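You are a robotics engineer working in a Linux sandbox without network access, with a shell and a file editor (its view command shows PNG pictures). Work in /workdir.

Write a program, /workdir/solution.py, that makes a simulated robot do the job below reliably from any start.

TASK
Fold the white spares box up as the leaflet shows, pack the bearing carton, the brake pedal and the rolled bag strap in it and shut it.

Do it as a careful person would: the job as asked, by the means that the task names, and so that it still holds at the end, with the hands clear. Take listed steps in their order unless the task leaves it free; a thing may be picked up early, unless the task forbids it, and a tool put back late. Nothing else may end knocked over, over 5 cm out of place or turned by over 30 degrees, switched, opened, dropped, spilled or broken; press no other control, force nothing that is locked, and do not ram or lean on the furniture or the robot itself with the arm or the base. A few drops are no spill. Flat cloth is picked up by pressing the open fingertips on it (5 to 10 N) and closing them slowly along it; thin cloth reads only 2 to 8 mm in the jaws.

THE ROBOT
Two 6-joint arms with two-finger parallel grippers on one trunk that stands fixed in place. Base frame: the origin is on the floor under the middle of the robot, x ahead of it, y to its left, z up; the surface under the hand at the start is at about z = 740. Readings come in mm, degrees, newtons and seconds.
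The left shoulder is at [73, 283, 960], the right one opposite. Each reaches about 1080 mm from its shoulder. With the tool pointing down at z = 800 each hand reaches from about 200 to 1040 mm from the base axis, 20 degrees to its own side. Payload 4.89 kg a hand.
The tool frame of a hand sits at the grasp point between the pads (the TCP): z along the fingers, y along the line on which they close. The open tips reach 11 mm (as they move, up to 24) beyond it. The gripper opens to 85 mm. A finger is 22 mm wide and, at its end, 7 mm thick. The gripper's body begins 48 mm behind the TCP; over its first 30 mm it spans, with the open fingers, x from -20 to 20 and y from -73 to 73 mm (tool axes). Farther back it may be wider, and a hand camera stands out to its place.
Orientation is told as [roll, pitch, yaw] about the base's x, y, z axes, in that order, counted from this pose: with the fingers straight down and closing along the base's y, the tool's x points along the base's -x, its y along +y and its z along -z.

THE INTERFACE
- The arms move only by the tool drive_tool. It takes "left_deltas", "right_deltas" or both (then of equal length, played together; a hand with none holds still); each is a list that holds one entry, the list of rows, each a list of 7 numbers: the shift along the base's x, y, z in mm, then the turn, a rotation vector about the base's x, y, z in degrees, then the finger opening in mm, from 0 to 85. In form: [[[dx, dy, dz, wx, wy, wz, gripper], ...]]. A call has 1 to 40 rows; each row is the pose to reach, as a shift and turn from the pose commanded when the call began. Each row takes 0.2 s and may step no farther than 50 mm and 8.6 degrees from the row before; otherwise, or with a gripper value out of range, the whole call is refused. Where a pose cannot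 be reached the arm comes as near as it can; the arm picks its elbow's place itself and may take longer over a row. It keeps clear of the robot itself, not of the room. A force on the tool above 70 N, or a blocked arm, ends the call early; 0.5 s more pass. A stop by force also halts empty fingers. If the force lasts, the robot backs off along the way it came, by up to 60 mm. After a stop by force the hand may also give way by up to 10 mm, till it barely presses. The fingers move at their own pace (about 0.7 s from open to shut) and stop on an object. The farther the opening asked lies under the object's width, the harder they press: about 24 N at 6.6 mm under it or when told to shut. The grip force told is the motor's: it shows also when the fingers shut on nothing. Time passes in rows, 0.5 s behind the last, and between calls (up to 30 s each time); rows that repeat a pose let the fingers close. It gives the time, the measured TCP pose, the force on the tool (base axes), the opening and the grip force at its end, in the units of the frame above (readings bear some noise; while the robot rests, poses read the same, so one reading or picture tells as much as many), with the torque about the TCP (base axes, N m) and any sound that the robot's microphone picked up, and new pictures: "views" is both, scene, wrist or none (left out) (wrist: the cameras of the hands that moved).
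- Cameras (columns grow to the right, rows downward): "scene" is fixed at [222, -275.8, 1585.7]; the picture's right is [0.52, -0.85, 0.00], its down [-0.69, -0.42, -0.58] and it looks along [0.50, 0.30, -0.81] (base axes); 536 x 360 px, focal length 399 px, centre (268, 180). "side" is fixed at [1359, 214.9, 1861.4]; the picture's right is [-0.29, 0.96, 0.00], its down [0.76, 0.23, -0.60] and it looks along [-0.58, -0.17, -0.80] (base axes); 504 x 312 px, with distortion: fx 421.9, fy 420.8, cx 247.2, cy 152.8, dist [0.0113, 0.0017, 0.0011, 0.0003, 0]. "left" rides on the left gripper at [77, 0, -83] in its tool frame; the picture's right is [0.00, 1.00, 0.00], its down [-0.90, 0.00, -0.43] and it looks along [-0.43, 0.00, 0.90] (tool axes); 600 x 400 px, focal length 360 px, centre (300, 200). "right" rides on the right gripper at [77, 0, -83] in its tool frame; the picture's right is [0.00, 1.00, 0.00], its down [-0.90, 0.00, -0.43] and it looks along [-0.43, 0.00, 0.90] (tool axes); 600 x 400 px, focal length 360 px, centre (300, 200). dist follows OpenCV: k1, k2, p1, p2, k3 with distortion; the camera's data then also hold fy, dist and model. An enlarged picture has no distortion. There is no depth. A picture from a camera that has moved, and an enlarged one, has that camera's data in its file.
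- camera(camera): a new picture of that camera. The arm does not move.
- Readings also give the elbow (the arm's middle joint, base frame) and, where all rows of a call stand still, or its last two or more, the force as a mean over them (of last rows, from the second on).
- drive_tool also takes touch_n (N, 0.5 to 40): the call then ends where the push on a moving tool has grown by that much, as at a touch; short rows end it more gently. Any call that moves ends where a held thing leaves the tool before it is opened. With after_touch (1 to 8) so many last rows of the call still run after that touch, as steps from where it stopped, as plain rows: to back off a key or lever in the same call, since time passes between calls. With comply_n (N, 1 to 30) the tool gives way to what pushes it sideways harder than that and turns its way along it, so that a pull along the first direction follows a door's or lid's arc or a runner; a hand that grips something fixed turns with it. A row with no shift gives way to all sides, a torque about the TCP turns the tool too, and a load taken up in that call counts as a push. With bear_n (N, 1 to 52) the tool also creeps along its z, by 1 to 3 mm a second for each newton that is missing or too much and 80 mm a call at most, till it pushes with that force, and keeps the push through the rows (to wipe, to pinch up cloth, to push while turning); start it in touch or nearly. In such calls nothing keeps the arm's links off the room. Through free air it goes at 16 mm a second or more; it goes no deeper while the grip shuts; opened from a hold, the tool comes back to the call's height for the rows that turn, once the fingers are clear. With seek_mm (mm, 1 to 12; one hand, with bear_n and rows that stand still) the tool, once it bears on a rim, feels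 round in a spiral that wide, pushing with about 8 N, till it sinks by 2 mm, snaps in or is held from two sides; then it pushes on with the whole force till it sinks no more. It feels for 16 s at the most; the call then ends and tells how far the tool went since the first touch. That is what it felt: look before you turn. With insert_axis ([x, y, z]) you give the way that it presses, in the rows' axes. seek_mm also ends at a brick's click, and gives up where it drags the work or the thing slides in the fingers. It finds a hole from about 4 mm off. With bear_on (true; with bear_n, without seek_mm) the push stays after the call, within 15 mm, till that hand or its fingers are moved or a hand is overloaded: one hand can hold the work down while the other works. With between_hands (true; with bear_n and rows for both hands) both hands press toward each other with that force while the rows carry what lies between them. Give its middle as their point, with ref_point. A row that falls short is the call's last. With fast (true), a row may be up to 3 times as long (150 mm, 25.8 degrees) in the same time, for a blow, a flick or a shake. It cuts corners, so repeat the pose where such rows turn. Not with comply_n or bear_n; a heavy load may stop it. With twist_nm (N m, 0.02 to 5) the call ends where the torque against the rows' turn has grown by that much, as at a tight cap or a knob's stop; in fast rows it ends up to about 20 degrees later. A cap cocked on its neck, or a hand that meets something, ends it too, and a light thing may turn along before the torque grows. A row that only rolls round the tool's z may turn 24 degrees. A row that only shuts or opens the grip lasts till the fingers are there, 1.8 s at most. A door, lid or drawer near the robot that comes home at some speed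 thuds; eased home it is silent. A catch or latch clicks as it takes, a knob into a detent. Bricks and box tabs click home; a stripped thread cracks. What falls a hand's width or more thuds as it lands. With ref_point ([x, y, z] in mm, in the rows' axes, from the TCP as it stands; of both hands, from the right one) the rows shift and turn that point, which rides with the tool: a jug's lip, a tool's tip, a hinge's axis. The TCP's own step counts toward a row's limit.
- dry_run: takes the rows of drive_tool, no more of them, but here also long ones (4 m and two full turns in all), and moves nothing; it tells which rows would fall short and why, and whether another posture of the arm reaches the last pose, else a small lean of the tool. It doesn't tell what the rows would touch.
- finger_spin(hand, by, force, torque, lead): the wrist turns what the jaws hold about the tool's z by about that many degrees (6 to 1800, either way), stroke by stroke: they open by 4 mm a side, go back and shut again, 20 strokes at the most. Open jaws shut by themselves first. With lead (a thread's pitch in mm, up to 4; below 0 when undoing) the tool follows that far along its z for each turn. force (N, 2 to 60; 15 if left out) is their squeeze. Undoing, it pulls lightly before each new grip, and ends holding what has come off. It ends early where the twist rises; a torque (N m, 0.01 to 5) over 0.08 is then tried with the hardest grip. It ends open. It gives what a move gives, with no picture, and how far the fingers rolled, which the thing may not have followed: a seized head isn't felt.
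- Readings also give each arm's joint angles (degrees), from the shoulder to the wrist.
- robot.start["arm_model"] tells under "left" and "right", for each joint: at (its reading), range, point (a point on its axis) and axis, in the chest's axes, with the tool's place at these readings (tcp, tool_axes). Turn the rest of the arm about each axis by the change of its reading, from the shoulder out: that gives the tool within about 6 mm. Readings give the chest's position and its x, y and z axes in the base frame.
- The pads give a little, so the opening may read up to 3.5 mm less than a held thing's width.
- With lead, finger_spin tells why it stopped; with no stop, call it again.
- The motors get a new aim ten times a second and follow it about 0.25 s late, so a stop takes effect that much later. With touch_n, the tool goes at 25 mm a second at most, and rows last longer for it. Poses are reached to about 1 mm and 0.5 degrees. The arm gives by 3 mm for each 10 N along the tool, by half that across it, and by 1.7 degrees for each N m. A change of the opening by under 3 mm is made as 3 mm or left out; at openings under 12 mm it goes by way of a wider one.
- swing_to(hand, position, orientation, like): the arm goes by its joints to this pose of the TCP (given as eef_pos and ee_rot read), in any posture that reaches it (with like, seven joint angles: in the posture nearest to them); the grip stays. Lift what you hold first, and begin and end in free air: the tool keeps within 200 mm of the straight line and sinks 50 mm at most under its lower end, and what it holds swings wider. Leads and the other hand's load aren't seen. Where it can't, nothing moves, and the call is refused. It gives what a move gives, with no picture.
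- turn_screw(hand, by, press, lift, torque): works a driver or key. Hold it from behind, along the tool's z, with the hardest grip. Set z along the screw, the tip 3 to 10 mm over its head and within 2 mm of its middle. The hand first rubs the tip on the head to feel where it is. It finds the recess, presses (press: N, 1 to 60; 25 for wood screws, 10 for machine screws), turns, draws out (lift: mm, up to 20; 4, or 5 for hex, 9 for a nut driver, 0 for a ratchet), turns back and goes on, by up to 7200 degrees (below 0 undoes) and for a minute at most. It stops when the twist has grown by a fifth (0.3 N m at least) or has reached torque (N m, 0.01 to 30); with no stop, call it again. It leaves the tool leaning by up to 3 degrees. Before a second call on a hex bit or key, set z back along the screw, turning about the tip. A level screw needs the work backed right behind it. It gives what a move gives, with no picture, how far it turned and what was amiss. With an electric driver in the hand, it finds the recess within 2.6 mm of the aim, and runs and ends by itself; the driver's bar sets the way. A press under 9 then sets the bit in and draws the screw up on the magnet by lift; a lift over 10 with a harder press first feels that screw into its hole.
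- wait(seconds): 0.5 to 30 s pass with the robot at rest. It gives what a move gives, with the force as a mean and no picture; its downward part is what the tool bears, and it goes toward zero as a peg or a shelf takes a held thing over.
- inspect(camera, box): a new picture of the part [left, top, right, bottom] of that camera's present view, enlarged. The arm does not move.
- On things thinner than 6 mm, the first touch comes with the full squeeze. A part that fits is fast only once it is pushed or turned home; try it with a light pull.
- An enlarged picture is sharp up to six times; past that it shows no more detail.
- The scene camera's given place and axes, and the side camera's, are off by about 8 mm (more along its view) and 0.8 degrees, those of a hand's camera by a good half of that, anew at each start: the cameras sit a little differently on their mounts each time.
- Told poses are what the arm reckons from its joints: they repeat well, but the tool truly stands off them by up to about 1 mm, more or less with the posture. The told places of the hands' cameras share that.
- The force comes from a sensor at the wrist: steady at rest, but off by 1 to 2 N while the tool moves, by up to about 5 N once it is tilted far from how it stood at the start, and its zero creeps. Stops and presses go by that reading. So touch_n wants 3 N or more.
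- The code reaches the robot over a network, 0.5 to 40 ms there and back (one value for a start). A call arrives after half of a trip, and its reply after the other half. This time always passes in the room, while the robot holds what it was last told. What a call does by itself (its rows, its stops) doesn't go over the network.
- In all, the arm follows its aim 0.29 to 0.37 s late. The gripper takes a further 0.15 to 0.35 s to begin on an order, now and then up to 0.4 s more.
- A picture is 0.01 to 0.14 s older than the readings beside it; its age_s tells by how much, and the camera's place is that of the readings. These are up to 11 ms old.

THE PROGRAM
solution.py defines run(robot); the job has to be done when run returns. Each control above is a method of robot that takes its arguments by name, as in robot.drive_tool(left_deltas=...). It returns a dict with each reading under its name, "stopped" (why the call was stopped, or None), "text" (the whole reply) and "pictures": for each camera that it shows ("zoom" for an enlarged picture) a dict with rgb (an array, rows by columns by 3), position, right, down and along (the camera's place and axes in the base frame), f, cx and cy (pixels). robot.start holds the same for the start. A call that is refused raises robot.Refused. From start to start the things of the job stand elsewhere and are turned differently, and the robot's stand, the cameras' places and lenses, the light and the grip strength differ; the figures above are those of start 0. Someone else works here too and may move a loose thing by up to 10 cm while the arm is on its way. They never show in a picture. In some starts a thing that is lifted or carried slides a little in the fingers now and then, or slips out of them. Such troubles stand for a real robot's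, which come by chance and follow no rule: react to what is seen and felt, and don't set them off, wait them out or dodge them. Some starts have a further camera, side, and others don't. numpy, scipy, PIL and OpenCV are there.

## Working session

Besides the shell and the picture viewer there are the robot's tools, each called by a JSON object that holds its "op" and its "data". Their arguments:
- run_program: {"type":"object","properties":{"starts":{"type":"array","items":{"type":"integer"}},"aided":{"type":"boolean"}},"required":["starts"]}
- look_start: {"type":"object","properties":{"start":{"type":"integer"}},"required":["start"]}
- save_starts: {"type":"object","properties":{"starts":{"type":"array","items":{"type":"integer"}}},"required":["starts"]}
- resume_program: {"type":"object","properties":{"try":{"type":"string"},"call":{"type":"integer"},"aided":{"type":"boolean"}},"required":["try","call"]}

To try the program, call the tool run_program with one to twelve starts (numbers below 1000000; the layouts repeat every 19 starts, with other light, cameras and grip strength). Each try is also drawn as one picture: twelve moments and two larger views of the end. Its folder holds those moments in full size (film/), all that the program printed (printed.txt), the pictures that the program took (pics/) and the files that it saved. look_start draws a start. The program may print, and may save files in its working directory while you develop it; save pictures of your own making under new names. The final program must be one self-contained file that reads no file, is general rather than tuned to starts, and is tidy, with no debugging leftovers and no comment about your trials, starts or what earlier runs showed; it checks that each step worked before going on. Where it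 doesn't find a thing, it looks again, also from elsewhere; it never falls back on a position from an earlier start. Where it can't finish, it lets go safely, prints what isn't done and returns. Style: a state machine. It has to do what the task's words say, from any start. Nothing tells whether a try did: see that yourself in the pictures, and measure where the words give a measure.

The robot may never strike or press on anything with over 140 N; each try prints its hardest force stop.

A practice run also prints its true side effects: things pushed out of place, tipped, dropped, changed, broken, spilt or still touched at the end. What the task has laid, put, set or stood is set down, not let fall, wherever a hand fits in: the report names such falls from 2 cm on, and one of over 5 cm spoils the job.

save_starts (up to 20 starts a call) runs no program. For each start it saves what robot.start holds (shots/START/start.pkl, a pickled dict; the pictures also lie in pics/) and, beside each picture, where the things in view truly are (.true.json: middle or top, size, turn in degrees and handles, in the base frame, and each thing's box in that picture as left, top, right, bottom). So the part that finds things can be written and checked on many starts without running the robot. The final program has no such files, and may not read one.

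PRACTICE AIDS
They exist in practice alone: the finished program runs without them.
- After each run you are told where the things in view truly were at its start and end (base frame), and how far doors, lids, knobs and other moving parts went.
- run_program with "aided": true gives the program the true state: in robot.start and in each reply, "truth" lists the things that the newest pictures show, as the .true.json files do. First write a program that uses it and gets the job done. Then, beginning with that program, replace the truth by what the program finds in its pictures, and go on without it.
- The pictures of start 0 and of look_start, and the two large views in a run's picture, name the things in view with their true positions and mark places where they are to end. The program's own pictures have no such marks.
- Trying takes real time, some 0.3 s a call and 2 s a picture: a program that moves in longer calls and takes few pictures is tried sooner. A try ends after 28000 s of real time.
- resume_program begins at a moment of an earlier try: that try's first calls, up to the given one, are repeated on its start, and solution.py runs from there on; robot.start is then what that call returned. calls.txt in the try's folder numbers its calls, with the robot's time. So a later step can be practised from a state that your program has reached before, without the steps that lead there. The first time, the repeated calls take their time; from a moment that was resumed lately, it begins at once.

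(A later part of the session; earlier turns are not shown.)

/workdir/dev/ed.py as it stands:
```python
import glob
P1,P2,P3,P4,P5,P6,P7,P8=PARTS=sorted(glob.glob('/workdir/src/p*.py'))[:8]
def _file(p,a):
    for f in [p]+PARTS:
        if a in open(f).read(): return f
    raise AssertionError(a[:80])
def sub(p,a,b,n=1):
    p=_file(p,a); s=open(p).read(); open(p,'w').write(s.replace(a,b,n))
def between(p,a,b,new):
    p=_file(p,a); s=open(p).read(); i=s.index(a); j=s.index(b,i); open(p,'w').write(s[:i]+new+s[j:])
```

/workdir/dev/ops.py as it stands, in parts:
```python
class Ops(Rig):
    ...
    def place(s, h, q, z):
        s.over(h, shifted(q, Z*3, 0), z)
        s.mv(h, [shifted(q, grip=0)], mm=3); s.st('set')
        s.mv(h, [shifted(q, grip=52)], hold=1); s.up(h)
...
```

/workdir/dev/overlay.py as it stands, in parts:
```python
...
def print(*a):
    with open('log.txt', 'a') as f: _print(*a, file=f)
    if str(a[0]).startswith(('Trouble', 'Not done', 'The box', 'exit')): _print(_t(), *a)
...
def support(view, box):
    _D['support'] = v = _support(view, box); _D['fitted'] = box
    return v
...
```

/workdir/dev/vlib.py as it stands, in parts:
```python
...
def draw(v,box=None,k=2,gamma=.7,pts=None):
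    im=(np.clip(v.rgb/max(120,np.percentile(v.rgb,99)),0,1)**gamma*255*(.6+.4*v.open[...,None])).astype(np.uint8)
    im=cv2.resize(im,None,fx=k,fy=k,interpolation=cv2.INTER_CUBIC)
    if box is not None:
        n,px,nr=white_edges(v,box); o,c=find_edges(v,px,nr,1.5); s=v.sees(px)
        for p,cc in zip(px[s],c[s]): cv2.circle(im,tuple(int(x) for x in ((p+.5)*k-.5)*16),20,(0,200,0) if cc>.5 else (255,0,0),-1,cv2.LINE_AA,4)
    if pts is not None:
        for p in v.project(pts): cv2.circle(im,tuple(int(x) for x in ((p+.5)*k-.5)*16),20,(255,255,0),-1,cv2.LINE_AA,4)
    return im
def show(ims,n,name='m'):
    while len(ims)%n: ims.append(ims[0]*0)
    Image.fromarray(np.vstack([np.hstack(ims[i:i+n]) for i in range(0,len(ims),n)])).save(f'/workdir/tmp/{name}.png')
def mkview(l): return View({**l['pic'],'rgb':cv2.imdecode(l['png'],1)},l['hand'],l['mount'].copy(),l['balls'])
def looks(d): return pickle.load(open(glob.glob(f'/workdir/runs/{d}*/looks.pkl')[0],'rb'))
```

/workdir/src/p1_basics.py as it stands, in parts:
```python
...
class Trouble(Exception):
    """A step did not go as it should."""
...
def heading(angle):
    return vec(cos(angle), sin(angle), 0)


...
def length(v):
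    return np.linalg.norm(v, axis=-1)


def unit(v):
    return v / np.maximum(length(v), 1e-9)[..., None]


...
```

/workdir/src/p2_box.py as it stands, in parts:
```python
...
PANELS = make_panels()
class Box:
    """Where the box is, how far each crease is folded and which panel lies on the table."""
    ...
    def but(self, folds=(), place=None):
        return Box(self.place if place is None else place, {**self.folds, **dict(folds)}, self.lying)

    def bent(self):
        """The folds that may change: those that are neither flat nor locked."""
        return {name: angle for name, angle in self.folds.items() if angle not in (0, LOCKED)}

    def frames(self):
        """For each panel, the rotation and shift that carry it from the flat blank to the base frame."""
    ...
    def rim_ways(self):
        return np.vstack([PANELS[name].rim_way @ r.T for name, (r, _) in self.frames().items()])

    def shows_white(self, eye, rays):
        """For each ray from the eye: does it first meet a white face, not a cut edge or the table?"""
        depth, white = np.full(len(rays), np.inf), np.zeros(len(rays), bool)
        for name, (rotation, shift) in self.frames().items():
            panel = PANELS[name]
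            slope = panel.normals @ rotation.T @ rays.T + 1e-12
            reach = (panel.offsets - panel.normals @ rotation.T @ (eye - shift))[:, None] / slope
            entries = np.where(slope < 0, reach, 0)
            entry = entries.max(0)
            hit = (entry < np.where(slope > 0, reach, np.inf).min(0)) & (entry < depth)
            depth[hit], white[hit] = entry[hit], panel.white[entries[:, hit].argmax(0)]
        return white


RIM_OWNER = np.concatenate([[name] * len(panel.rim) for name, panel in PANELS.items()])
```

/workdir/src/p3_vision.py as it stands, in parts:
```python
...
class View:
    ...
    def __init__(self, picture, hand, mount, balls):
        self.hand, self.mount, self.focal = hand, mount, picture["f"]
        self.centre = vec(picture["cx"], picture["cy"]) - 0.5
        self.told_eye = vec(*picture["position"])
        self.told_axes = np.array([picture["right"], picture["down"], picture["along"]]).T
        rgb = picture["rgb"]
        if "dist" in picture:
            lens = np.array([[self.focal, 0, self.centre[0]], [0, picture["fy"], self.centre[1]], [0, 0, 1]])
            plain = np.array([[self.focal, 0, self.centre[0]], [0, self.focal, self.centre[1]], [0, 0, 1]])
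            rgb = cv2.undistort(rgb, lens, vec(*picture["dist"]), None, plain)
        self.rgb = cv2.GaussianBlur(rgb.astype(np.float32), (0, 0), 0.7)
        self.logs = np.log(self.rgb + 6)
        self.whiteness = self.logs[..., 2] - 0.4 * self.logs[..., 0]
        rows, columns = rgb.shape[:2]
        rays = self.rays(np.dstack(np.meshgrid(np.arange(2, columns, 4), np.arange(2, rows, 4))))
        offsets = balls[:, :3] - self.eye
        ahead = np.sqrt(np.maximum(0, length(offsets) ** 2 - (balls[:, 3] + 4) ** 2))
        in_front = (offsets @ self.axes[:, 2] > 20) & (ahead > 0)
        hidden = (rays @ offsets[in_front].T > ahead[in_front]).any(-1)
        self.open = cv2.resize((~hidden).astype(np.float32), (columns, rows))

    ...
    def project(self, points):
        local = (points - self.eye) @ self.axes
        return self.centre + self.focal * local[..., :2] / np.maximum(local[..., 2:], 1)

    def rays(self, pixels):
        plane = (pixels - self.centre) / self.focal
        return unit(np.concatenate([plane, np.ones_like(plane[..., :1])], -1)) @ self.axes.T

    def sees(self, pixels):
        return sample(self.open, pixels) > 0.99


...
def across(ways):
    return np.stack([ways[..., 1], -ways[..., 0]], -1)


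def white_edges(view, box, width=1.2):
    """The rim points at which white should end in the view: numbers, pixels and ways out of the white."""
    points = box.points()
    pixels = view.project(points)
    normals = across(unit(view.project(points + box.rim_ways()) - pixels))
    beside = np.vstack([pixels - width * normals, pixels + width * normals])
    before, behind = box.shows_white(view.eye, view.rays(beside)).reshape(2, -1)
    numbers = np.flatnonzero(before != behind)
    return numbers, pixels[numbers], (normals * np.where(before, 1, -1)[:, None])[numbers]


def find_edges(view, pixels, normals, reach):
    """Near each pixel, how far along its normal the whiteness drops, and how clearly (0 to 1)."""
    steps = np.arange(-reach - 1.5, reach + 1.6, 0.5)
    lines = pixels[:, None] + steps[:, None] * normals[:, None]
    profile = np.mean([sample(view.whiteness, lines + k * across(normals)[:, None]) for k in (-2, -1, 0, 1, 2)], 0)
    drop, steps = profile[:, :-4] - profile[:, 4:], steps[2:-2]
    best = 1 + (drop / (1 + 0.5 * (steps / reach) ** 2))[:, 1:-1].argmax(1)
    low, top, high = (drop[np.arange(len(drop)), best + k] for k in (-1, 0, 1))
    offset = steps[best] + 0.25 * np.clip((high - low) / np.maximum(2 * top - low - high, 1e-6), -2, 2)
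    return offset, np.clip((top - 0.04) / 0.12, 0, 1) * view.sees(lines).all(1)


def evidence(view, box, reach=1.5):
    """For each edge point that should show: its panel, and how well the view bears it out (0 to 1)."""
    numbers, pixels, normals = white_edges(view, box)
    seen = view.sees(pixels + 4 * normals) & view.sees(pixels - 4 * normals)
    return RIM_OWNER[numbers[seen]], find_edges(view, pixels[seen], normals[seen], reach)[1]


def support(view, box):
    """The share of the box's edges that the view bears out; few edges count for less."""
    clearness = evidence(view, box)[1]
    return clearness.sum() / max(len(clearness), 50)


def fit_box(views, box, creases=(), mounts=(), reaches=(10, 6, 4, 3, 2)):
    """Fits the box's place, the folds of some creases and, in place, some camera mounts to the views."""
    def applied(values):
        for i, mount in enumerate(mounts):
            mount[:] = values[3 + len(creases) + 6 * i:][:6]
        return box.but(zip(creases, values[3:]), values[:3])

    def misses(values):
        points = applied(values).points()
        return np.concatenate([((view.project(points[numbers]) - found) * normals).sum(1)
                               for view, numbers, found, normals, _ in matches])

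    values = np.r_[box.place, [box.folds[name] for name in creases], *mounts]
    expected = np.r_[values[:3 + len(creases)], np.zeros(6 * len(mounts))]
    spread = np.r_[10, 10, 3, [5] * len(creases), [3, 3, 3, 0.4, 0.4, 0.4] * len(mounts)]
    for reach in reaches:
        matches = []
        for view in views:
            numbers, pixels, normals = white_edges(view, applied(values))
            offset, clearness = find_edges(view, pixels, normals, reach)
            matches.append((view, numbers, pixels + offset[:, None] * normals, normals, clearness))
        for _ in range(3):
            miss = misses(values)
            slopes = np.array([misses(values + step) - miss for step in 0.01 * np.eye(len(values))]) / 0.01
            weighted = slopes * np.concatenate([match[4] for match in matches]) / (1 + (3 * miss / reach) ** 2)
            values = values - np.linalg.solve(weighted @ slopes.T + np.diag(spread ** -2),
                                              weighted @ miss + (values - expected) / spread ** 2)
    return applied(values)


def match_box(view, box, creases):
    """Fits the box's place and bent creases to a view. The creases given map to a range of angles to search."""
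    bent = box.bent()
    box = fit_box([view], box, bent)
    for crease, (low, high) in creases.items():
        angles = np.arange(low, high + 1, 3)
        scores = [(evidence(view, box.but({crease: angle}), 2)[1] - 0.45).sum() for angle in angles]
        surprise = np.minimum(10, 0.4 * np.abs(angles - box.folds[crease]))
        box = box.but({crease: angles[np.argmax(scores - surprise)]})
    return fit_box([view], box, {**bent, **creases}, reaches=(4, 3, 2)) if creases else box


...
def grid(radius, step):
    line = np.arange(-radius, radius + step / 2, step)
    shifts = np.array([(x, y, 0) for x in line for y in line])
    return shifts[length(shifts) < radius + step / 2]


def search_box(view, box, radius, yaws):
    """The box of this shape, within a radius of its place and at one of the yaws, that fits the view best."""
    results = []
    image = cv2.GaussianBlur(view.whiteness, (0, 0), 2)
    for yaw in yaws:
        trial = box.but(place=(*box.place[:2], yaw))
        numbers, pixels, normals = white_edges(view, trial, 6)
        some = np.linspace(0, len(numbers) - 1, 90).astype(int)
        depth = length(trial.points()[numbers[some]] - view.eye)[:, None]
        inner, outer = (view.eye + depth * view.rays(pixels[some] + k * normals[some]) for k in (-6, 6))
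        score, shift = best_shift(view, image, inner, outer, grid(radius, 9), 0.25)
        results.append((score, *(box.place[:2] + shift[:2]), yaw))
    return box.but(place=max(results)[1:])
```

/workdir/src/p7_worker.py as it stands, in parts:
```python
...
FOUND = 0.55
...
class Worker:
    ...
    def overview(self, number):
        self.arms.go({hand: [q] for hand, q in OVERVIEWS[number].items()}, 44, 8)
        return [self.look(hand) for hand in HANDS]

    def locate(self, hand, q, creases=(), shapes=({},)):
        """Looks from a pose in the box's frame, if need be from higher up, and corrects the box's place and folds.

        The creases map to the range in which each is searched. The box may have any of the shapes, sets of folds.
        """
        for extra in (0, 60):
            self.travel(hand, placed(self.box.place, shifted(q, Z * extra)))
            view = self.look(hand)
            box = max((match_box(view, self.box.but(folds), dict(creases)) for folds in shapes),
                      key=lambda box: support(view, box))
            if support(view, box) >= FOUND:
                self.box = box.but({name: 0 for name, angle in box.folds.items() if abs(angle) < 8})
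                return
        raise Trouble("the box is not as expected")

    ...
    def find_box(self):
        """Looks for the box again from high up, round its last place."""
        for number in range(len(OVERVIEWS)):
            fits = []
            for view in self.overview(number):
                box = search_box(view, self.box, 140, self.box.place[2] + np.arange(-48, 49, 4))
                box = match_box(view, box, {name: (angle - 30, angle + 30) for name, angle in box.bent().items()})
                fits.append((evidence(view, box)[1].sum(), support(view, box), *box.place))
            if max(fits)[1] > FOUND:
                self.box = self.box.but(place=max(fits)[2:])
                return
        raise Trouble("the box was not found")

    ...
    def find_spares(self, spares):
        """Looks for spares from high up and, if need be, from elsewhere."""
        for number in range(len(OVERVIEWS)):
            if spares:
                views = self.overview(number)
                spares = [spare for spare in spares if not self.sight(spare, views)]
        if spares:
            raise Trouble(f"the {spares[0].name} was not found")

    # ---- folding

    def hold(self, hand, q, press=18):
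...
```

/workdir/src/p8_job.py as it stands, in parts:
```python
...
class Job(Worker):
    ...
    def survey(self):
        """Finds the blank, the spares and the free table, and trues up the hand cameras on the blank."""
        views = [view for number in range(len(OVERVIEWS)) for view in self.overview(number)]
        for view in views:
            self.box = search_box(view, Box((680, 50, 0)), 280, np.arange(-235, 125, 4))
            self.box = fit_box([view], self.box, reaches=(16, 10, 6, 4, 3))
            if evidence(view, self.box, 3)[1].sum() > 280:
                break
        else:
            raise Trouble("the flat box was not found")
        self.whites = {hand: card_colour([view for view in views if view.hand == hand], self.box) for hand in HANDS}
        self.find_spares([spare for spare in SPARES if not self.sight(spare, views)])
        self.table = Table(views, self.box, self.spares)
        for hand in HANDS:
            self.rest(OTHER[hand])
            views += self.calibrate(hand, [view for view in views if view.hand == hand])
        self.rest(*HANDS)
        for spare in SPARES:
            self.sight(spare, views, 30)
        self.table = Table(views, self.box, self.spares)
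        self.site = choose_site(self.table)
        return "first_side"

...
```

View /workdir/tmp/m.png

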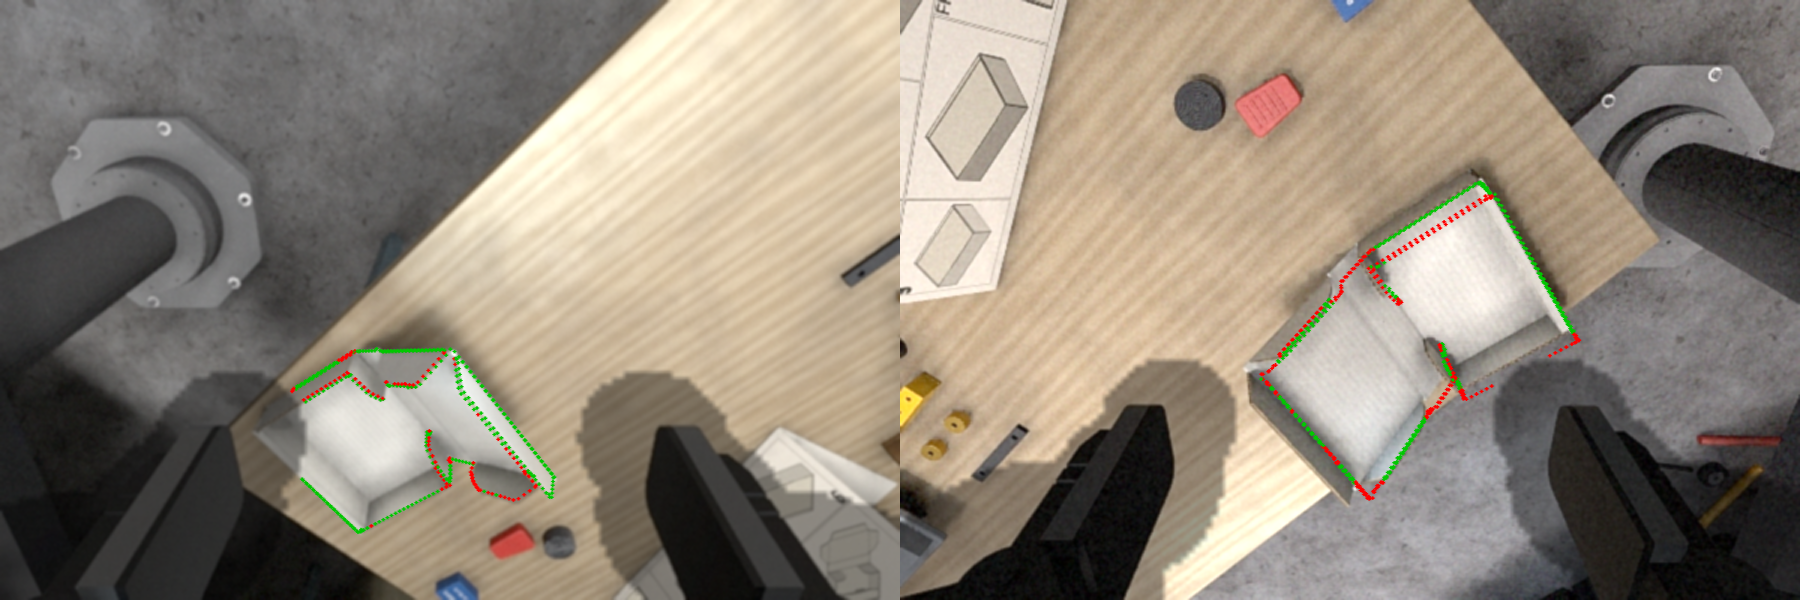

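```bash
cd /workdir && grep -h -A3 "TROUBLE" runs/04[1-4]*/log.txt runs/03[5-9]*/log.txt | grep -E "take|Trouble" | cut -c1-170; cat dev/reh.sh; sed -n 1,200p dev/rehearse.py
```

```text
[401 914] take l rolled bag strap [ 772. -137.  743.  125.    0.    0.] -> [539.  44. 746. 125.] now [ 771.8 -136.5    5. ] TROUBLE
Trouble while packing the spares: the rolled bag strap is not in the fingers.
[428 963] take l rolled bag strap [775. -80. 743. 155.   0.   0.] -> [537.  44. 746. 124.] now [537.3  43.8 -25.6] 
[354 838] take r brake pedal [ 678. -262.  743.  180.    0.    0.] -> [569.   2. 746. 215.] now [ 677.7 -262.2    0. ] TROUBLE
Trouble while packing the spares: test drop.
[382 883] take l brake pedal [572. -17. 746. 214.   0.   0.] -> [565.   2. 746. 215.] now [565.4   1.9  34. ] 
[243 570] take l rolled bag strap [855.  65. 743. 210.   0.   0.] -> [724. -76. 743. 215.] now [854.6  64.8   0. ] TROUBLE
Trouble while folding the back wall: the rolled bag strap is not in the fingers.
[270 617] take r rolled bag strap [865. -20. 743. 120.   0.   0.] -> [724. -76. 743. 125.] now [722.8 -77.2   5. ] 
[49 85] take l brake pedal [387. -59. 743. 236.   0.   0.] -> [ 616. -292.  743.  215.] now [387.3 -58.8  56. ] TROUBLE
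Trouble while folding the sides: the brake pedal is not in the fingers.
[76 134] take l brake pedal [ 385. -123.  743.  236.    0.    0.] -> [ 616. -292.  743.  215.] now [ 616.  -291.4   34. ] 
[363 865] take l brake pedal [ 724. -160.  743.  216.    0.    0.] -> [579. -47. 746. 215.] now [ 724. -160.   36.] TROUBLE
Trouble while packing the spares: the brake pedal is not in the fingers.
[390 914] take r brake pedal [ 758. -221.  743.  214.    0.    0.] -> [568. -35. 746. 214.] now [568.6 -35.5  32. ] 
Trouble while folding the front wall: an arm fell short of its pose.
Trouble while folding the front wall: an arm fell short of its pose.
[49 79] take l brake pedal [476.  72. 743. 266.   0.   0.] -> [ 616. -220.  743.  215.] now [476.1  72.4  86. ] TROUBLE
Trouble while folding the sides: the brake pedal is not in the fingers.
[76 126] take l brake pedal [460.   3. 743. 266.   0.   0.] -> [ 616. -220.  743.  215.] now [ 615.9 -220.5   36. ] 
[396 923] take l rolled bag strap [ 749. -125.  743.  125.    0.    0.] -> [541.  47. 746. 125.] now [540.7  46.7   4.8] TROUBLE
Trouble while packing the spares: the rolled bag strap is not where it was set down.
[49 81] take l brake pedal [ 602. -117.  743.  122.    0.    0.] -> [ 592. -124.  743.   35.] now [ 602.3 -116.7  -58. ] TROUBLE
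Trouble while folding the sides: the brake pedal is not in the fingers.
Trouble while folding the front wall: stopped in row 4 (right hand): the force on the tool passed its limit at 70 N (the readings are from after the stop); the commanded 
Trouble while letting go: the arms would meet.
[351 816] take r brake pedal [ 735. -351.  743.  216.    0.    0.] -> [577. -34. 746. 215.] now [ 735.4 -350.8   36. ] TROUBLE
Trouble while packing the spares: it slipped from the fingers.
[379 863] take r brake pedal [ 694. -263.  743.  218.    0.    0.] -> [576. -36. 746. 215.] now [575. -35.  36.] 
#!/bin/bash
# reh.sh first last -> tmp/r.txt
cd /workdir; export OMP_NUM_THREADS=1 OPENBLAS_NUM_THREADS=1
python3 dev/rehearse.py $(seq $1 2 $2) > tmp/r1.txt 2>&1 & python3 dev/rehearse.py $(seq $(($1+1)) 2 $2) > tmp/r2.txt 2>&1; wait; cat tmp/r1.txt tmp/r2.txt | sed 's/wings_and_flap/wf/g' | sort -n > tmp/r.txt
"""kinematic rehearsal of src/ on the 19 layouts (n<19) or perturbed ones (n>=19): no vision, no contact"""
exec(open('/workdir/dev/vlib.py').read())
cv2.setNumThreads(1)
L=pickle.load(open('/workdir/tmp/layouts.pkl','rb'))
for f in sorted(glob.glob('/workdir/runs/0[34]*/layout.pkl')): L[int(f.split('start')[1].split('/')[0])%19]=pickle.load(open(f,'rb'))
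class FakeArms(Arms):
    def __init__(s,robot): s.aims={h:OVERVIEWS[-1][h].copy() for h in HANDS}; s.t=0; s.worst=[1e9,1e9,1e9]; s.open={h:0 for h in HANDS}; s.tag=''; s.where=['']*3
    def pose(s,h): return s.aims[h].copy()
    def opening(s,h): return s.open[h]
    def force(s,h): return np.zeros(3)
    def wait(s,t): s.t+=t
    def go(s,paths,step=30,swing=7,settle=0,touch=None,carrying=False):
        rows=in_rows({h:[s.aims[h],*p] for h,p in paths.items()},step,swing); s.t+=.2*(len(rows)+settle)+.5
        s.check(rows)
        for r in rows:
            for h,q in r.items():
                assert CAMERA_RANGE[h][0]-6<=q[3]<=CAMERA_RANGE[h][1]+6,(h,q)
                assert length(tcp(q)-tcp(s.aims[h]))<50
            s.aims.update(r)
            v=(min(reach_left(h,q) for h,q in r.items()),gap(*(arm_balls(h,q) for h,q in s.aims.items())),min(s.table.ball_room(arm_balls(h,q)) for h,q in r.items()))
            for i in range(3):
                if v[i]<s.worst[i]:
                    s.worst[i]=v[i]; f=sys._getframe(1)
                    while f.f_code.co_filename[-6:]!='job.py' and f.f_back: f=f.f_back
                    s.where[i]=f'{s.tag}:{f.f_lineno}'
        return False
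Arms=FakeArms
fit_box=lambda v,b,**k:b; support=lambda v,b:1; card_colour=lambda v,b:0
class Fake(Job):
    def look(s,h): s.arms.t+=.6
    def locate(s,h,q,creases=(),shapes=({},)): s.travel(h,placed(s.box.place,q)); s.box=s.box.but(shapes[0]); s.look(h)
    def sight(s,sp,v,radius=0): return True
    def survey(s):
        for h in HANDS: s.rest(OTHER[h]); n=len(s.calibrate(h,[])); s.moves+=[f'cal{n}']*(n<4)
        s.rest(*HANDS); s.site=choose_site(s.table); return 'first_side'
    def hold(s,hand,q,press=18):
        s.approach(hand,q,height=max(HOVER-25,q[2]+60)); s.move(hand,[q]); s.arms.t+=6
    def lift_edge(s,hand,hinge,camera,top=85,lean=0,preload=0):
        s.move(hand,[hinge.at_edge(camera,hinge.depth+7)]+[hinge.at_edge(camera,hinge.depth,a,lean*a/top) for a in range(0,top+1,5)]); s.arms.t+=5; return True
    def pinch(s,h,q): s.arms.open[h]=3; Job.pinch(s,h,q)
    def roll_front(s): s.arms.open['right']=9; Job.roll_front(s)
    def take(s,hand,spare,width,start,end):
        s.arms.open[hand]=width; p=low_way(hand,shifted(start,opening=0),shifted(end,opening=0),s.obstacles(spare),36,8)
        s.moves.append('%s%s%s(%d,%d)h%d'%(spare.name.split()[-1][0],hand[0].upper(),'l%d'%length(start[4:6]) if length(start[4:6])>1 else '',*end[:2],max(q[2] for q in p)-740)); Job.take(s,hand,spare,width,start,end)
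    def find_box(s): pass
def layout(n):
    T=Table.__new__(Table); T.__dict__=dict(L[n%19][0]); box=L[n%19][1].copy(); sp={s:L[n%19][2][s.name].copy() for s in SPARES}
    if n<19: return T,box,sp
    rng=np.random.default_rng(n); a=rng.uniform(-4,4); c=vec(*rng.uniform(-35,35,2),a)
    mv=lambda p: vec(*put(c,vec(p[0],p[1],0))[:2],p[2]+a); back=seen_from(c,MAP_POINTS)
    T.to_edge,T.to_things=(map_value(np.float32(m),back) for m in (T.to_edge,T.to_things))
    box=mv(box); sp={s:mv(p) for s,p in sp.items()}; mid=put(box,BLANK_MIDDLE)
    for _ in range(200):
        m=vec(*(mid[:2]+rng.uniform(-45,45,2)),box[2]+rng.uniform(-18,18)); b=vec(*put(m,-BLANK_MIDDLE)[:2],m[2]); P=Box(b).points('corners')
        if T.edge_room(P).min()>0 and T.free_room(P).min()>8: box=b; break
    done={}
    for s,p in sp.items():
        for _ in range(300):
            q=p+vec(*rng.uniform(-60,60,2),rng.uniform(-180,180)); x=put(q,np.zeros(3)); near=length(Box(box).points('face')[:,:2]-x[:2]).min()
            if T.edge_room(x)>45 and T.free_room(x)>50 and all(length(q[:2]-o[:2])>70 for o in done.values()) and q[0]<1070 and (near>35 or rng.random()<.1): p=q; break
        done[s]=p
    return T,box,done
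def rehearse(n,state='survey',until='done',quiet=False):
    j=Fake(None); j.table,box,j.spares=layout(n); j.arms.table=j.table; j.moves=[]; j.box=Box(box); t=time.time(); err=''; k=0
    while state!=until and k<24:
        j.arms.tag=state; k+=1
        if state=='drag': j.moves.append('DRAG')
        try: state=getattr(j,state)()
        except (Trouble,AssertionError) as e:
            import traceback; err=f'FAIL {state}: {e} '+','.join(f'{f.name}:{f.lineno}' for f in traceback.extract_tb(e.__traceback__)[1:-2]); break
    else: err='FAIL loop'*(k>=24)
    quiet or print(n,box.round(),j.site is not None and j.site[:2],'t%.0f cpu%.0f'%(j.arms.t,time.time()-t),*['%s%.0f@%s'%x for x in zip('RGT',j.arms.worst,j.arms.where)],*j.moves,err,flush=True)
    return j
if __name__=='__main__':
    for n in ([int(a) for a in sys.argv[1:]] or range(19)): rehearse(n)
```

```bash
cd /workdir && cat > tmp/e.py <<'E'
exec(open('/workdir/dev/ed.py').read())
sub(P3,'''def fit_box(views''','''def merit(views, box, reach=1.5):
    """By how much the views speak for the box: edges that show count for it, missing ones against it."""
    return sum((evidence(view, box, reach)[1] - 0.45).sum() for view in views)


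def fit_box(views''')
sub(P3,'''        scores = [(evidence(view, box.but({crease: angle}), 2)[1] - 0.45).sum() for angle in angles]
''','''        scores = [merit([view], box.but({crease: angle}), 2) for angle in angles]
''')
s=open(P3).read()
s+='''

def relocate_box(views, box, radius, swing):
    """The box at the place, within a radius and a swing of its last one, that the views bear out best."""
    yaws = box.place[2] + np.arange(-swing, swing + 1, 4)
    guesses = [box] + [search_box(view, box, radius, yaws) for view in views]
    fits = [fit_box(views, guess.but(place=guess.place + shift)) for guess in guesses for shift in grid(12, 12)]
    return max(fits, key=lambda fit: merit(views, fit))


def recognise_box(view, boxes, creases):
    """The best match of any of the boxes to a view. If it is poor, the place is searched for as well."""
    matches = [match_box(view, box, creases) for box in boxes]
    if max(support(view, match) for match in matches) < 0.7:
        matches += [match_box(view, relocate_box([view], box, 45, 8), creases) for box in boxes]
    return max(matches, key=lambda match: support(view, match))
'''
open(P3,'w').write(s)
sub(P7,'''            box = max((match_box(view, self.box.but(folds), dict(creases)) for folds in shapes),
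                      key=lambda box: support(view, box))
''','''            box = recognise_box(view, [self.box.but(folds) for folds in shapes], dict(creases))
''')
between(P7,'''            fits = []
            for view in self.overview(number):''','''        raise Trouble("the box was not found")''','''            views = self.overview(number)
            box = relocate_box(views, self.box, 140, 48)
            creases = {name: (angle - 30, angle + 30) for name, angle in box.bent().items()}
            if any(support(view, match_box(view, box, creases)) > FOUND for view in views):
                self.box = box
                return
''')
E
python3 tmp/e.py && cat > dev/bench2.py <<'E'
"""locate from a perturbed belief"""
import sys; sys.path.insert(0,"/workdir/dev")
from vlib import *
from multiprocessing import Pool
cv2.setNumThreads(1)
def one(d):
    out=[]; rng=np.random.default_rng(len(d)+int(d.split('start')[1]))
    for i,l in enumerate(pickle.load(open(d+'/looks.pkl','rb'))):
        if 'creases' not in l or l['state'].startswith('check') or rng.random()<.5: continue
        box=Box(*l['box']); v=mkview(l); good=match_box(v,box,l['creases'])
        if support(v,good)<.6: continue
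        off=heading(rng.uniform(0,360))*rng.uniform(6,40)+Z*rng.uniform(-6,6)
        t=time.time(); m=recognise_box(v,[box.but(place=good.place+off)],l['creases'])
        out.append((d.split('/')[-1],i,l['state'],support(v,m),support(v,good),length((m.place-good.place)[:2]),length(off[:2]),time.time()-t))
    return out
if __name__=='__main__':
    ds=sorted(sum((glob.glob(f'/workdir/runs/{a}*') for a in sys.argv[1:]),[]))
    R=sum(Pool(2).map(one,ds),[])
    print(len(R),'time',np.percentile([r[7] for r in R],[50,100]))
    for r in R:
        if r[5]>2.5: print('  %s #%d %s s%.2f good%.2f err%.1f off%.0f'%r[:7])
E
export OMP_NUM_THREADS=1 OPENBLAS_NUM_THREADS=1; time python3 dev/bench2.py 044 041
```

```text
193 time [1.   1.82]
  041_start11 #21 slide s0.72 good0.93 err8.0 off14
  041_start7 #51 wings_and_flap s0.72 good0.73 err16.9 off20
  041_start7 #63 shut s0.49 good0.84 err51.1 off28
  041_start8 #19 first_side s0.76 good1.00 err9.7 off17
  041_start8 #45 wings_and_flap s0.79 good0.98 err8.8 off12
  044_start21 #48 wings_and_flap s0.89 good0.95 err2.6 off19
  044_start22 #20 first_side s0.72 good0.93 err16.3 off32
  044_start22 #25 second_side s0.72 good0.89 err5.7 off32
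  044_start24 #20 slide s0.77 good1.00 err14.5 off19
  044_start24 #43 wings_and_flap s0.77 good1.00 err2.7 off14
real	1m48.649s
user	3m30.731s
sys	0m0.237s
```

```bash
cd /workdir && cat > tmp/e.py <<'E'
exec(open('/workdir/dev/ed.py').read())
between(P3,'def recognise_box','    return max(matches','''def recognise_box(view, boxes, creases):
    """The best match of any of the boxes to a view. Unless it is clear, the place is searched for as well."""
    matches = [match_box(view, box, creases) for box in boxes]
    if not any(support(view, match) > 0.85 and length(match.place - boxes[0].place) < 3 for match in matches):
        matches += [match_box(view, relocate_box([view], box, 45, 8), creases) for box in boxes]
''')
E
python3 tmp/e.py; export OMP_NUM_THREADS=1 OPENBLAS_NUM_THREADS=1; sed -i 's/m=match_box(v,box,l\[.creases.\])$/m=recognise_box(v,[box],l["creases"])/' dev/bench.py; grep -n recognise dev/bench.py; time python3 dev/bench2.py 044 041; time python3 dev/bench.py 044 041 042
```

```text
12:        v=mkview(l); m=recognise_box(v,[box],l["creases"])
193 time [1.23 1.98]
  041_start7 #63 shut s0.49 good0.84 err51.1 off28
585 support min/1/5/50 [0.59 0.72 0.79 0.95] err 50/95/99/max [1.16 2.69 3.13 3.77] yaw [0.25 0.59 0.86] fold [2.43 5.92 7.41]
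  042_start16 #53 wings_and_flap s0.59 e0.5 y-0.3 right wing -1
  042_start16 #62 wings_and_flap s0.60 e0.7 y-0.3 right wing 0
  044_start20 #49 wings_and_flap s0.69 e1.9 y-0.6 right wing -2
  044_start24 #23 second_side s0.68 e1.9 y-0.1 right side -2
real	2m25.925s
user	4m36.288s
sys	0m0.246s

real	2m8.351s
user	3m49.863s
sys	0m0.224s
```

```bash
cd /workdir && cat > tmp/a.py <<'E'
import sys; sys.path.insert(0,"/workdir/dev")
from vlib import *
ims=[]
for d,i in (('042_start16',53),('042_start16',62),('044_start20',49),('044_start24',23)):
    l=looks(d)[i]; v=mkview(l); box=Box(*l['box'])
    m=recognise_box(v,[box],l['creases']); print(support(v,m),m.bent())
    ims.append(draw(v,m,1.3,1))
show(ims,2)
E
python3 tmp/a.py
```

```text
0.5889768 {'back wall': np.float64(44.42158443796016), 'flap': np.float64(54.87413873936819), 'right back ear': np.float64(85.04338850449763), 'right wing': np.float64(97.7749139150477), 'left back ear': np.float64(85.97834783814807), 'left wing': np.float64(98.45602511143849)}
0.60488737 {'back wall': np.float64(45.152107691632644), 'flap': np.float64(52.219753350332525), 'right back ear': np.float64(84.98250628520753), 'right wing': np.float64(97.90982580451079), 'left back ear': np.float64(85.69310207940089), 'left wing': np.float64(97.96816227215614)}
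0.69402456 {'back wall': np.float64(46.14424139097865), 'flap': np.float64(57.408705746858445), 'right back ear': np.float64(86.16526182009639), 'right wing': np.float64(96.90370006380216), 'left back ear': np.float64(86.744668720742), 'left wing': np.float64(98.66905810593231)}
0.6826165 {'right side': np.float64(91.91855623739666), 'right front ear': np.float64(-40.0284297095521), 'right back ear': np.float64(-38.08032218175629), 'left side': np.float64(89.63724288572644), 'left front ear': np.float64(-38.5294597900845), 'left back ear': np.float64(-40.67355733250892)}
```

View /workdir/tmp/m.png

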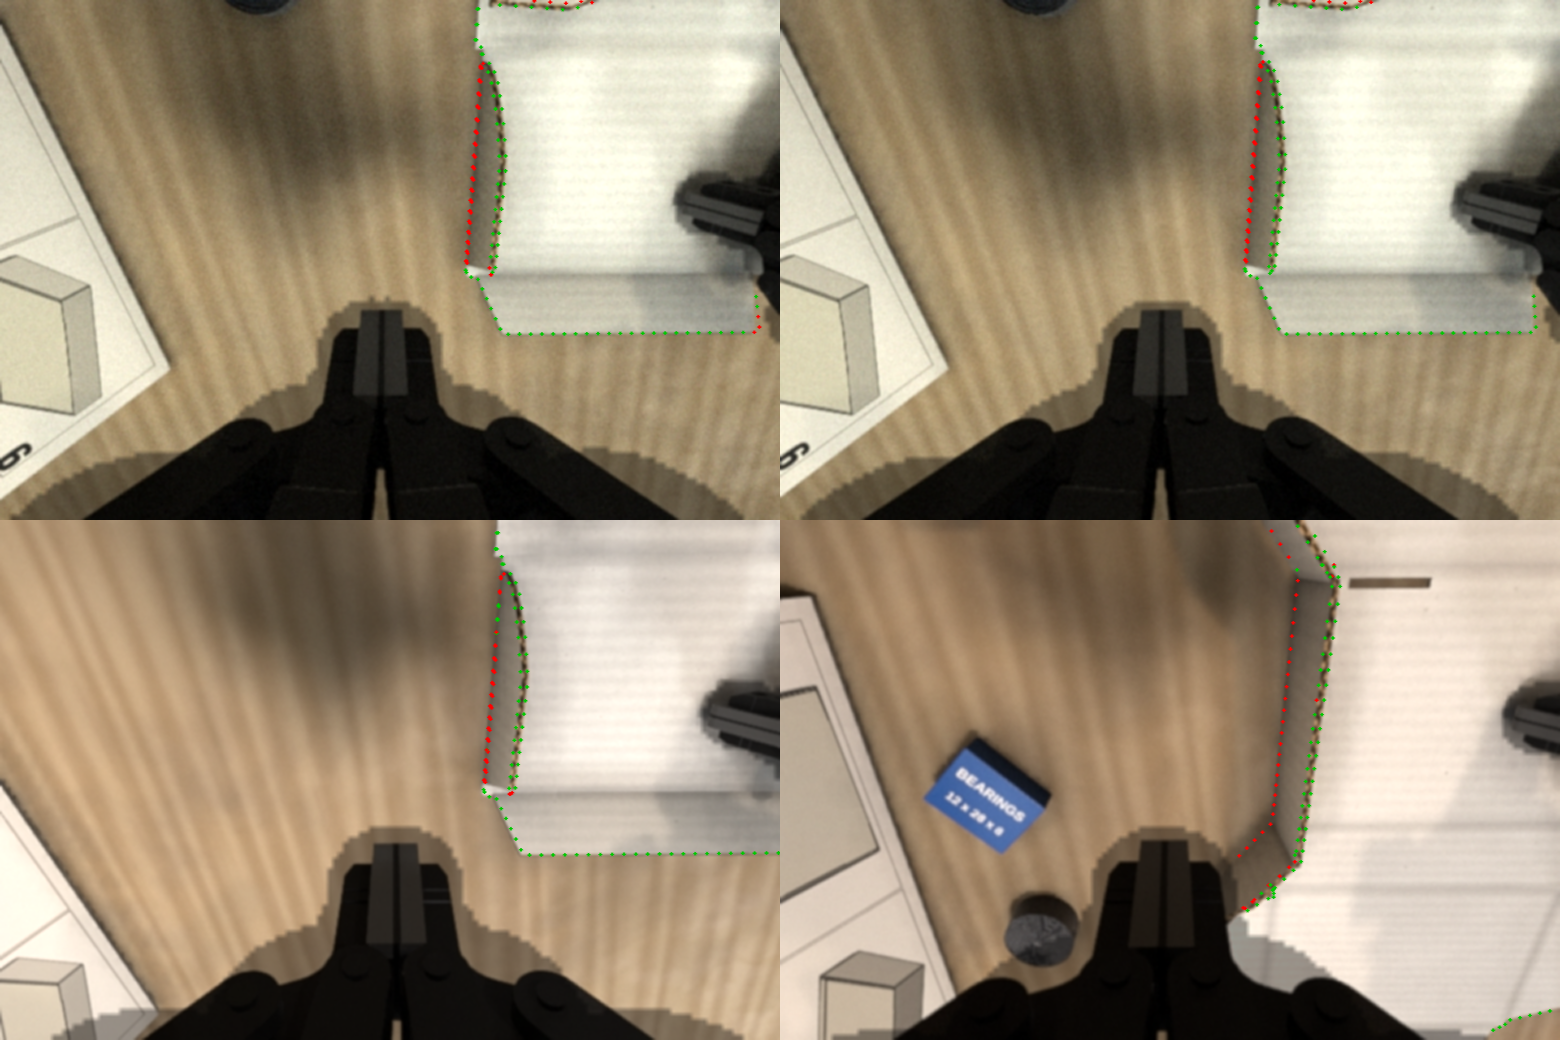

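```bash
cd /workdir && cat > tmp/e.py <<'E'
exec(open('/workdir/dev/ed.py').read())
sub(P3,'''        self.whiteness = self.logs[..., 2] - 0.4 * self.logs[..., 0]
''','''        self.whiteness = self.logs[..., 2:] - np.float32([0.4, 1]) * self.logs[..., :1]  # for lit and for shaded card
''')
sub(P3,'''    drop, steps = profile[:, :-4] - profile[:, 4:], steps[2:-2]
''','''    drop, steps = (profile[:, :-4] - profile[:, 4:]).max(-1), steps[2:-2]
''')
sub(P3,'image = cv2.GaussianBlur(view.whiteness, (0, 0), 2)','image = cv2.GaussianBlur(view.whiteness[..., 0], (0, 0), 2)')
E
cp -r src tmp/src_bak1; python3 tmp/e.py; export OMP_NUM_THREADS=1 OPENBLAS_NUM_THREADS=1;  time python3 dev/bench.py 044 041 042; time python3 dev/bench2.py 044 041;
```

```text
585 support min/1/5/50 [0.61 0.73 0.81 0.96] err 50/95/99/max [1.14 2.59 3.07 3.69] yaw [0.25 0.61 0.84] fold [2.22 5.15 6.43]
  042_start16 #53 wings_and_flap s0.61 e0.5 y-0.2 right wing -1
  042_start16 #62 wings_and_flap s0.61 e0.7 y-0.2 right wing 0
  044_start20 #49 wings_and_flap s0.68 e2.2 y-0.4 right wing -1
  044_start24 #23 second_side s0.69 e1.6 y-0.0 right side -2
193 time [1.3 1.9]
  041_start7 #63 shut s0.50 good0.89 err51.1 off28
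real	1m56.961s
user	3m24.147s
sys	0m0.223s

real	2m33.590s
user	4m49.955s
sys	0m0.206s
```

```bash
cd /workdir && cp tmp/src_bak1/p3_vision.py src/ && grep -n "evidence(\|white_edges(\|RIM_OWNER\|shows_white" src/*.py dev/vlib.py dev/overlay.py && cat > tmp/e.py <<'E'
exec(open('/workdir/dev/ed.py').read())
between(P2,'    def shows_white','RIM_OWNER = ','''    def shows_white(self, eye, rays):
        """For each ray from the eye: 1 if it first meets a white face, less if that is steep and may be shaded,
        and 0 for a cut edge or the table."""
        depth, white = np.full(len(rays), np.inf), np.zeros(len(rays))
        for name, (rotation, shift) in self.frames().items():
            panel = PANELS[name]
            normals = panel.normals @ rotation.T
            slope = normals @ rays.T + 1e-12
            reach = (panel.offsets - normals @ (eye - shift))[:, None] / slope
            entries = np.where(slope < 0, reach, 0)
            entry = entries.max(0)
            hit = (entry < np.where(slope > 0, reach, np.inf).min(0)) & (entry < depth)
            faces = panel.white * np.where(normals[:, 2] > 0.4, 1, 0.5)
            depth[hit], white[hit] = entry[hit], faces[entries[:, hit].argmax(0)]
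        return white
@@''')
s=open(P2).read(); open(P2,'w').write(s[:s.index('@@')])
between(P3,'def white_edges','def find_edges','''def white_edges(view, box, width=1.2):
    """The rim points at which white should end in the view: numbers, pixels, ways out of the white and weights."""
    points = box.points()
    pixels = view.project(points)
    normals = across(unit(view.project(points + box.rim_ways()) - pixels))
    beside = np.vstack([pixels - width * normals, pixels + width * normals])
    before, behind = box.shows_white(view.eye, view.rays(beside)).reshape(2, -1)
    numbers = np.flatnonzero((before > 0) != (behind > 0))
    drop = (before - behind)[numbers]
    return numbers, pixels[numbers], normals[numbers] * np.sign(drop)[:, None], np.abs(drop)


''')
between(P3,'def evidence','def fit_box','''def evidence(view, box, reach=1.5):
    """For each edge point that should show: how well the view bears it out (0 to 1), and its weight."""
    _, pixels, normals, weights = white_edges(view, box)
    seen = view.sees(pixels + 4 * normals) & view.sees(pixels - 4 * normals)
    return find_edges(view, pixels[seen], normals[seen], reach)[1], weights[seen]


def support(view, box):
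    """The share of the box's edges that the view bears out; few edges count for less."""
    clearness, weights = evidence(view, box)
    return (clearness * weights).sum() / max(weights.sum(), 40)


def merit(views, box, reach=1.5):
    """By how much the views speak for the box: edges that show count for it, missing ones against it."""
    return sum((evidence(view, box, reach)[0] - 0.45).sum() for view in views)


''')
sub(P3,'numbers, pixels, normals = white_edges(view, applied(values))','numbers, pixels, normals, _ = white_edges(view, applied(values))')
sub(P3,'numbers, pixels, normals = white_edges(view, trial, 6)','numbers, pixels, normals, _ = white_edges(view, trial, 6)')
sub(P8,'evidence(view, self.box, 3)[1].sum() > 280','evidence(view, self.box, 3)[0].sum() > 280')
E
python3 tmp/e.py; sed -i 's/n,px,nr=white_edges/n,px,nr,_=white_edges/' dev/vlib.py; tail -5 src/p2_box.py; export OMP_NUM_THREADS=1 OPENBLAS_NUM_THREADS=1;  time python3 dev/bench.py 044 041 042; time python3 dev/bench2.py 044 041;
```

```text
src/p2_box.py:107:    def shows_white(self, eye, rays):
src/p2_box.py:121:RIM_OWNER = np.concatenate([[name] * len(panel.rim) for name, panel in PANELS.items()])
src/p3_vision.py:61:def white_edges(view, box, width=1.2):
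src/p3_vision.py:67:    before, behind = box.shows_white(view.eye, view.rays(beside)).reshape(2, -1)
src/p3_vision.py:84:def evidence(view, box, reach=1.5):
src/p3_vision.py:86:    numbers, pixels, normals = white_edges(view, box)
src/p3_vision.py:88:    return RIM_OWNER[numbers[seen]], find_edges(view, pixels[seen], normals[seen], reach)[1]
src/p3_vision.py:93:    clearness = evidence(view, box)[1]
src/p3_vision.py:99:    return sum((evidence(view, box, reach)[1] - 0.45).sum() for view in views)
src/p3_vision.py:120:            numbers, pixels, normals = white_edges(view, applied(values))
src/p3_vision.py:164:        numbers, pixels, normals = white_edges(view, trial, 6)
src/p8_job.py:27:            if evidence(view, self.box, 3)[1].sum() > 280:
dev/vlib.py:21:        n,px,nr=white_edges(v,box); o,c=find_edges(v,px,nr,1.5); s=v.sees(px)
            entry = entries.max(0)
            hit = (entry < np.where(slope > 0, reach, np.inf).min(0)) & (entry < depth)
            faces = panel.white * np.where(normals[:, 2] > 0.4, 1, 0.5)
            depth[hit], white[hit] = entry[hit], faces[entries[:, hit].argmax(0)]
        return white
585 support min/1/5/50 [0.71 0.78 0.81 0.96] err 50/95/99/max [1.16 2.69 3.13 3.77] yaw [0.25 0.59 0.86] fold [2.43 5.92 7.41]
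193 time [1.21 1.78]
  041_start7 #63 shut s0.44 good0.83 err51.1 off28
real	1m54.582s
user	3m25.481s
sys	0m0.275s

real	2m23.466s
user	4m31.456s
sys	0m0.204s
```

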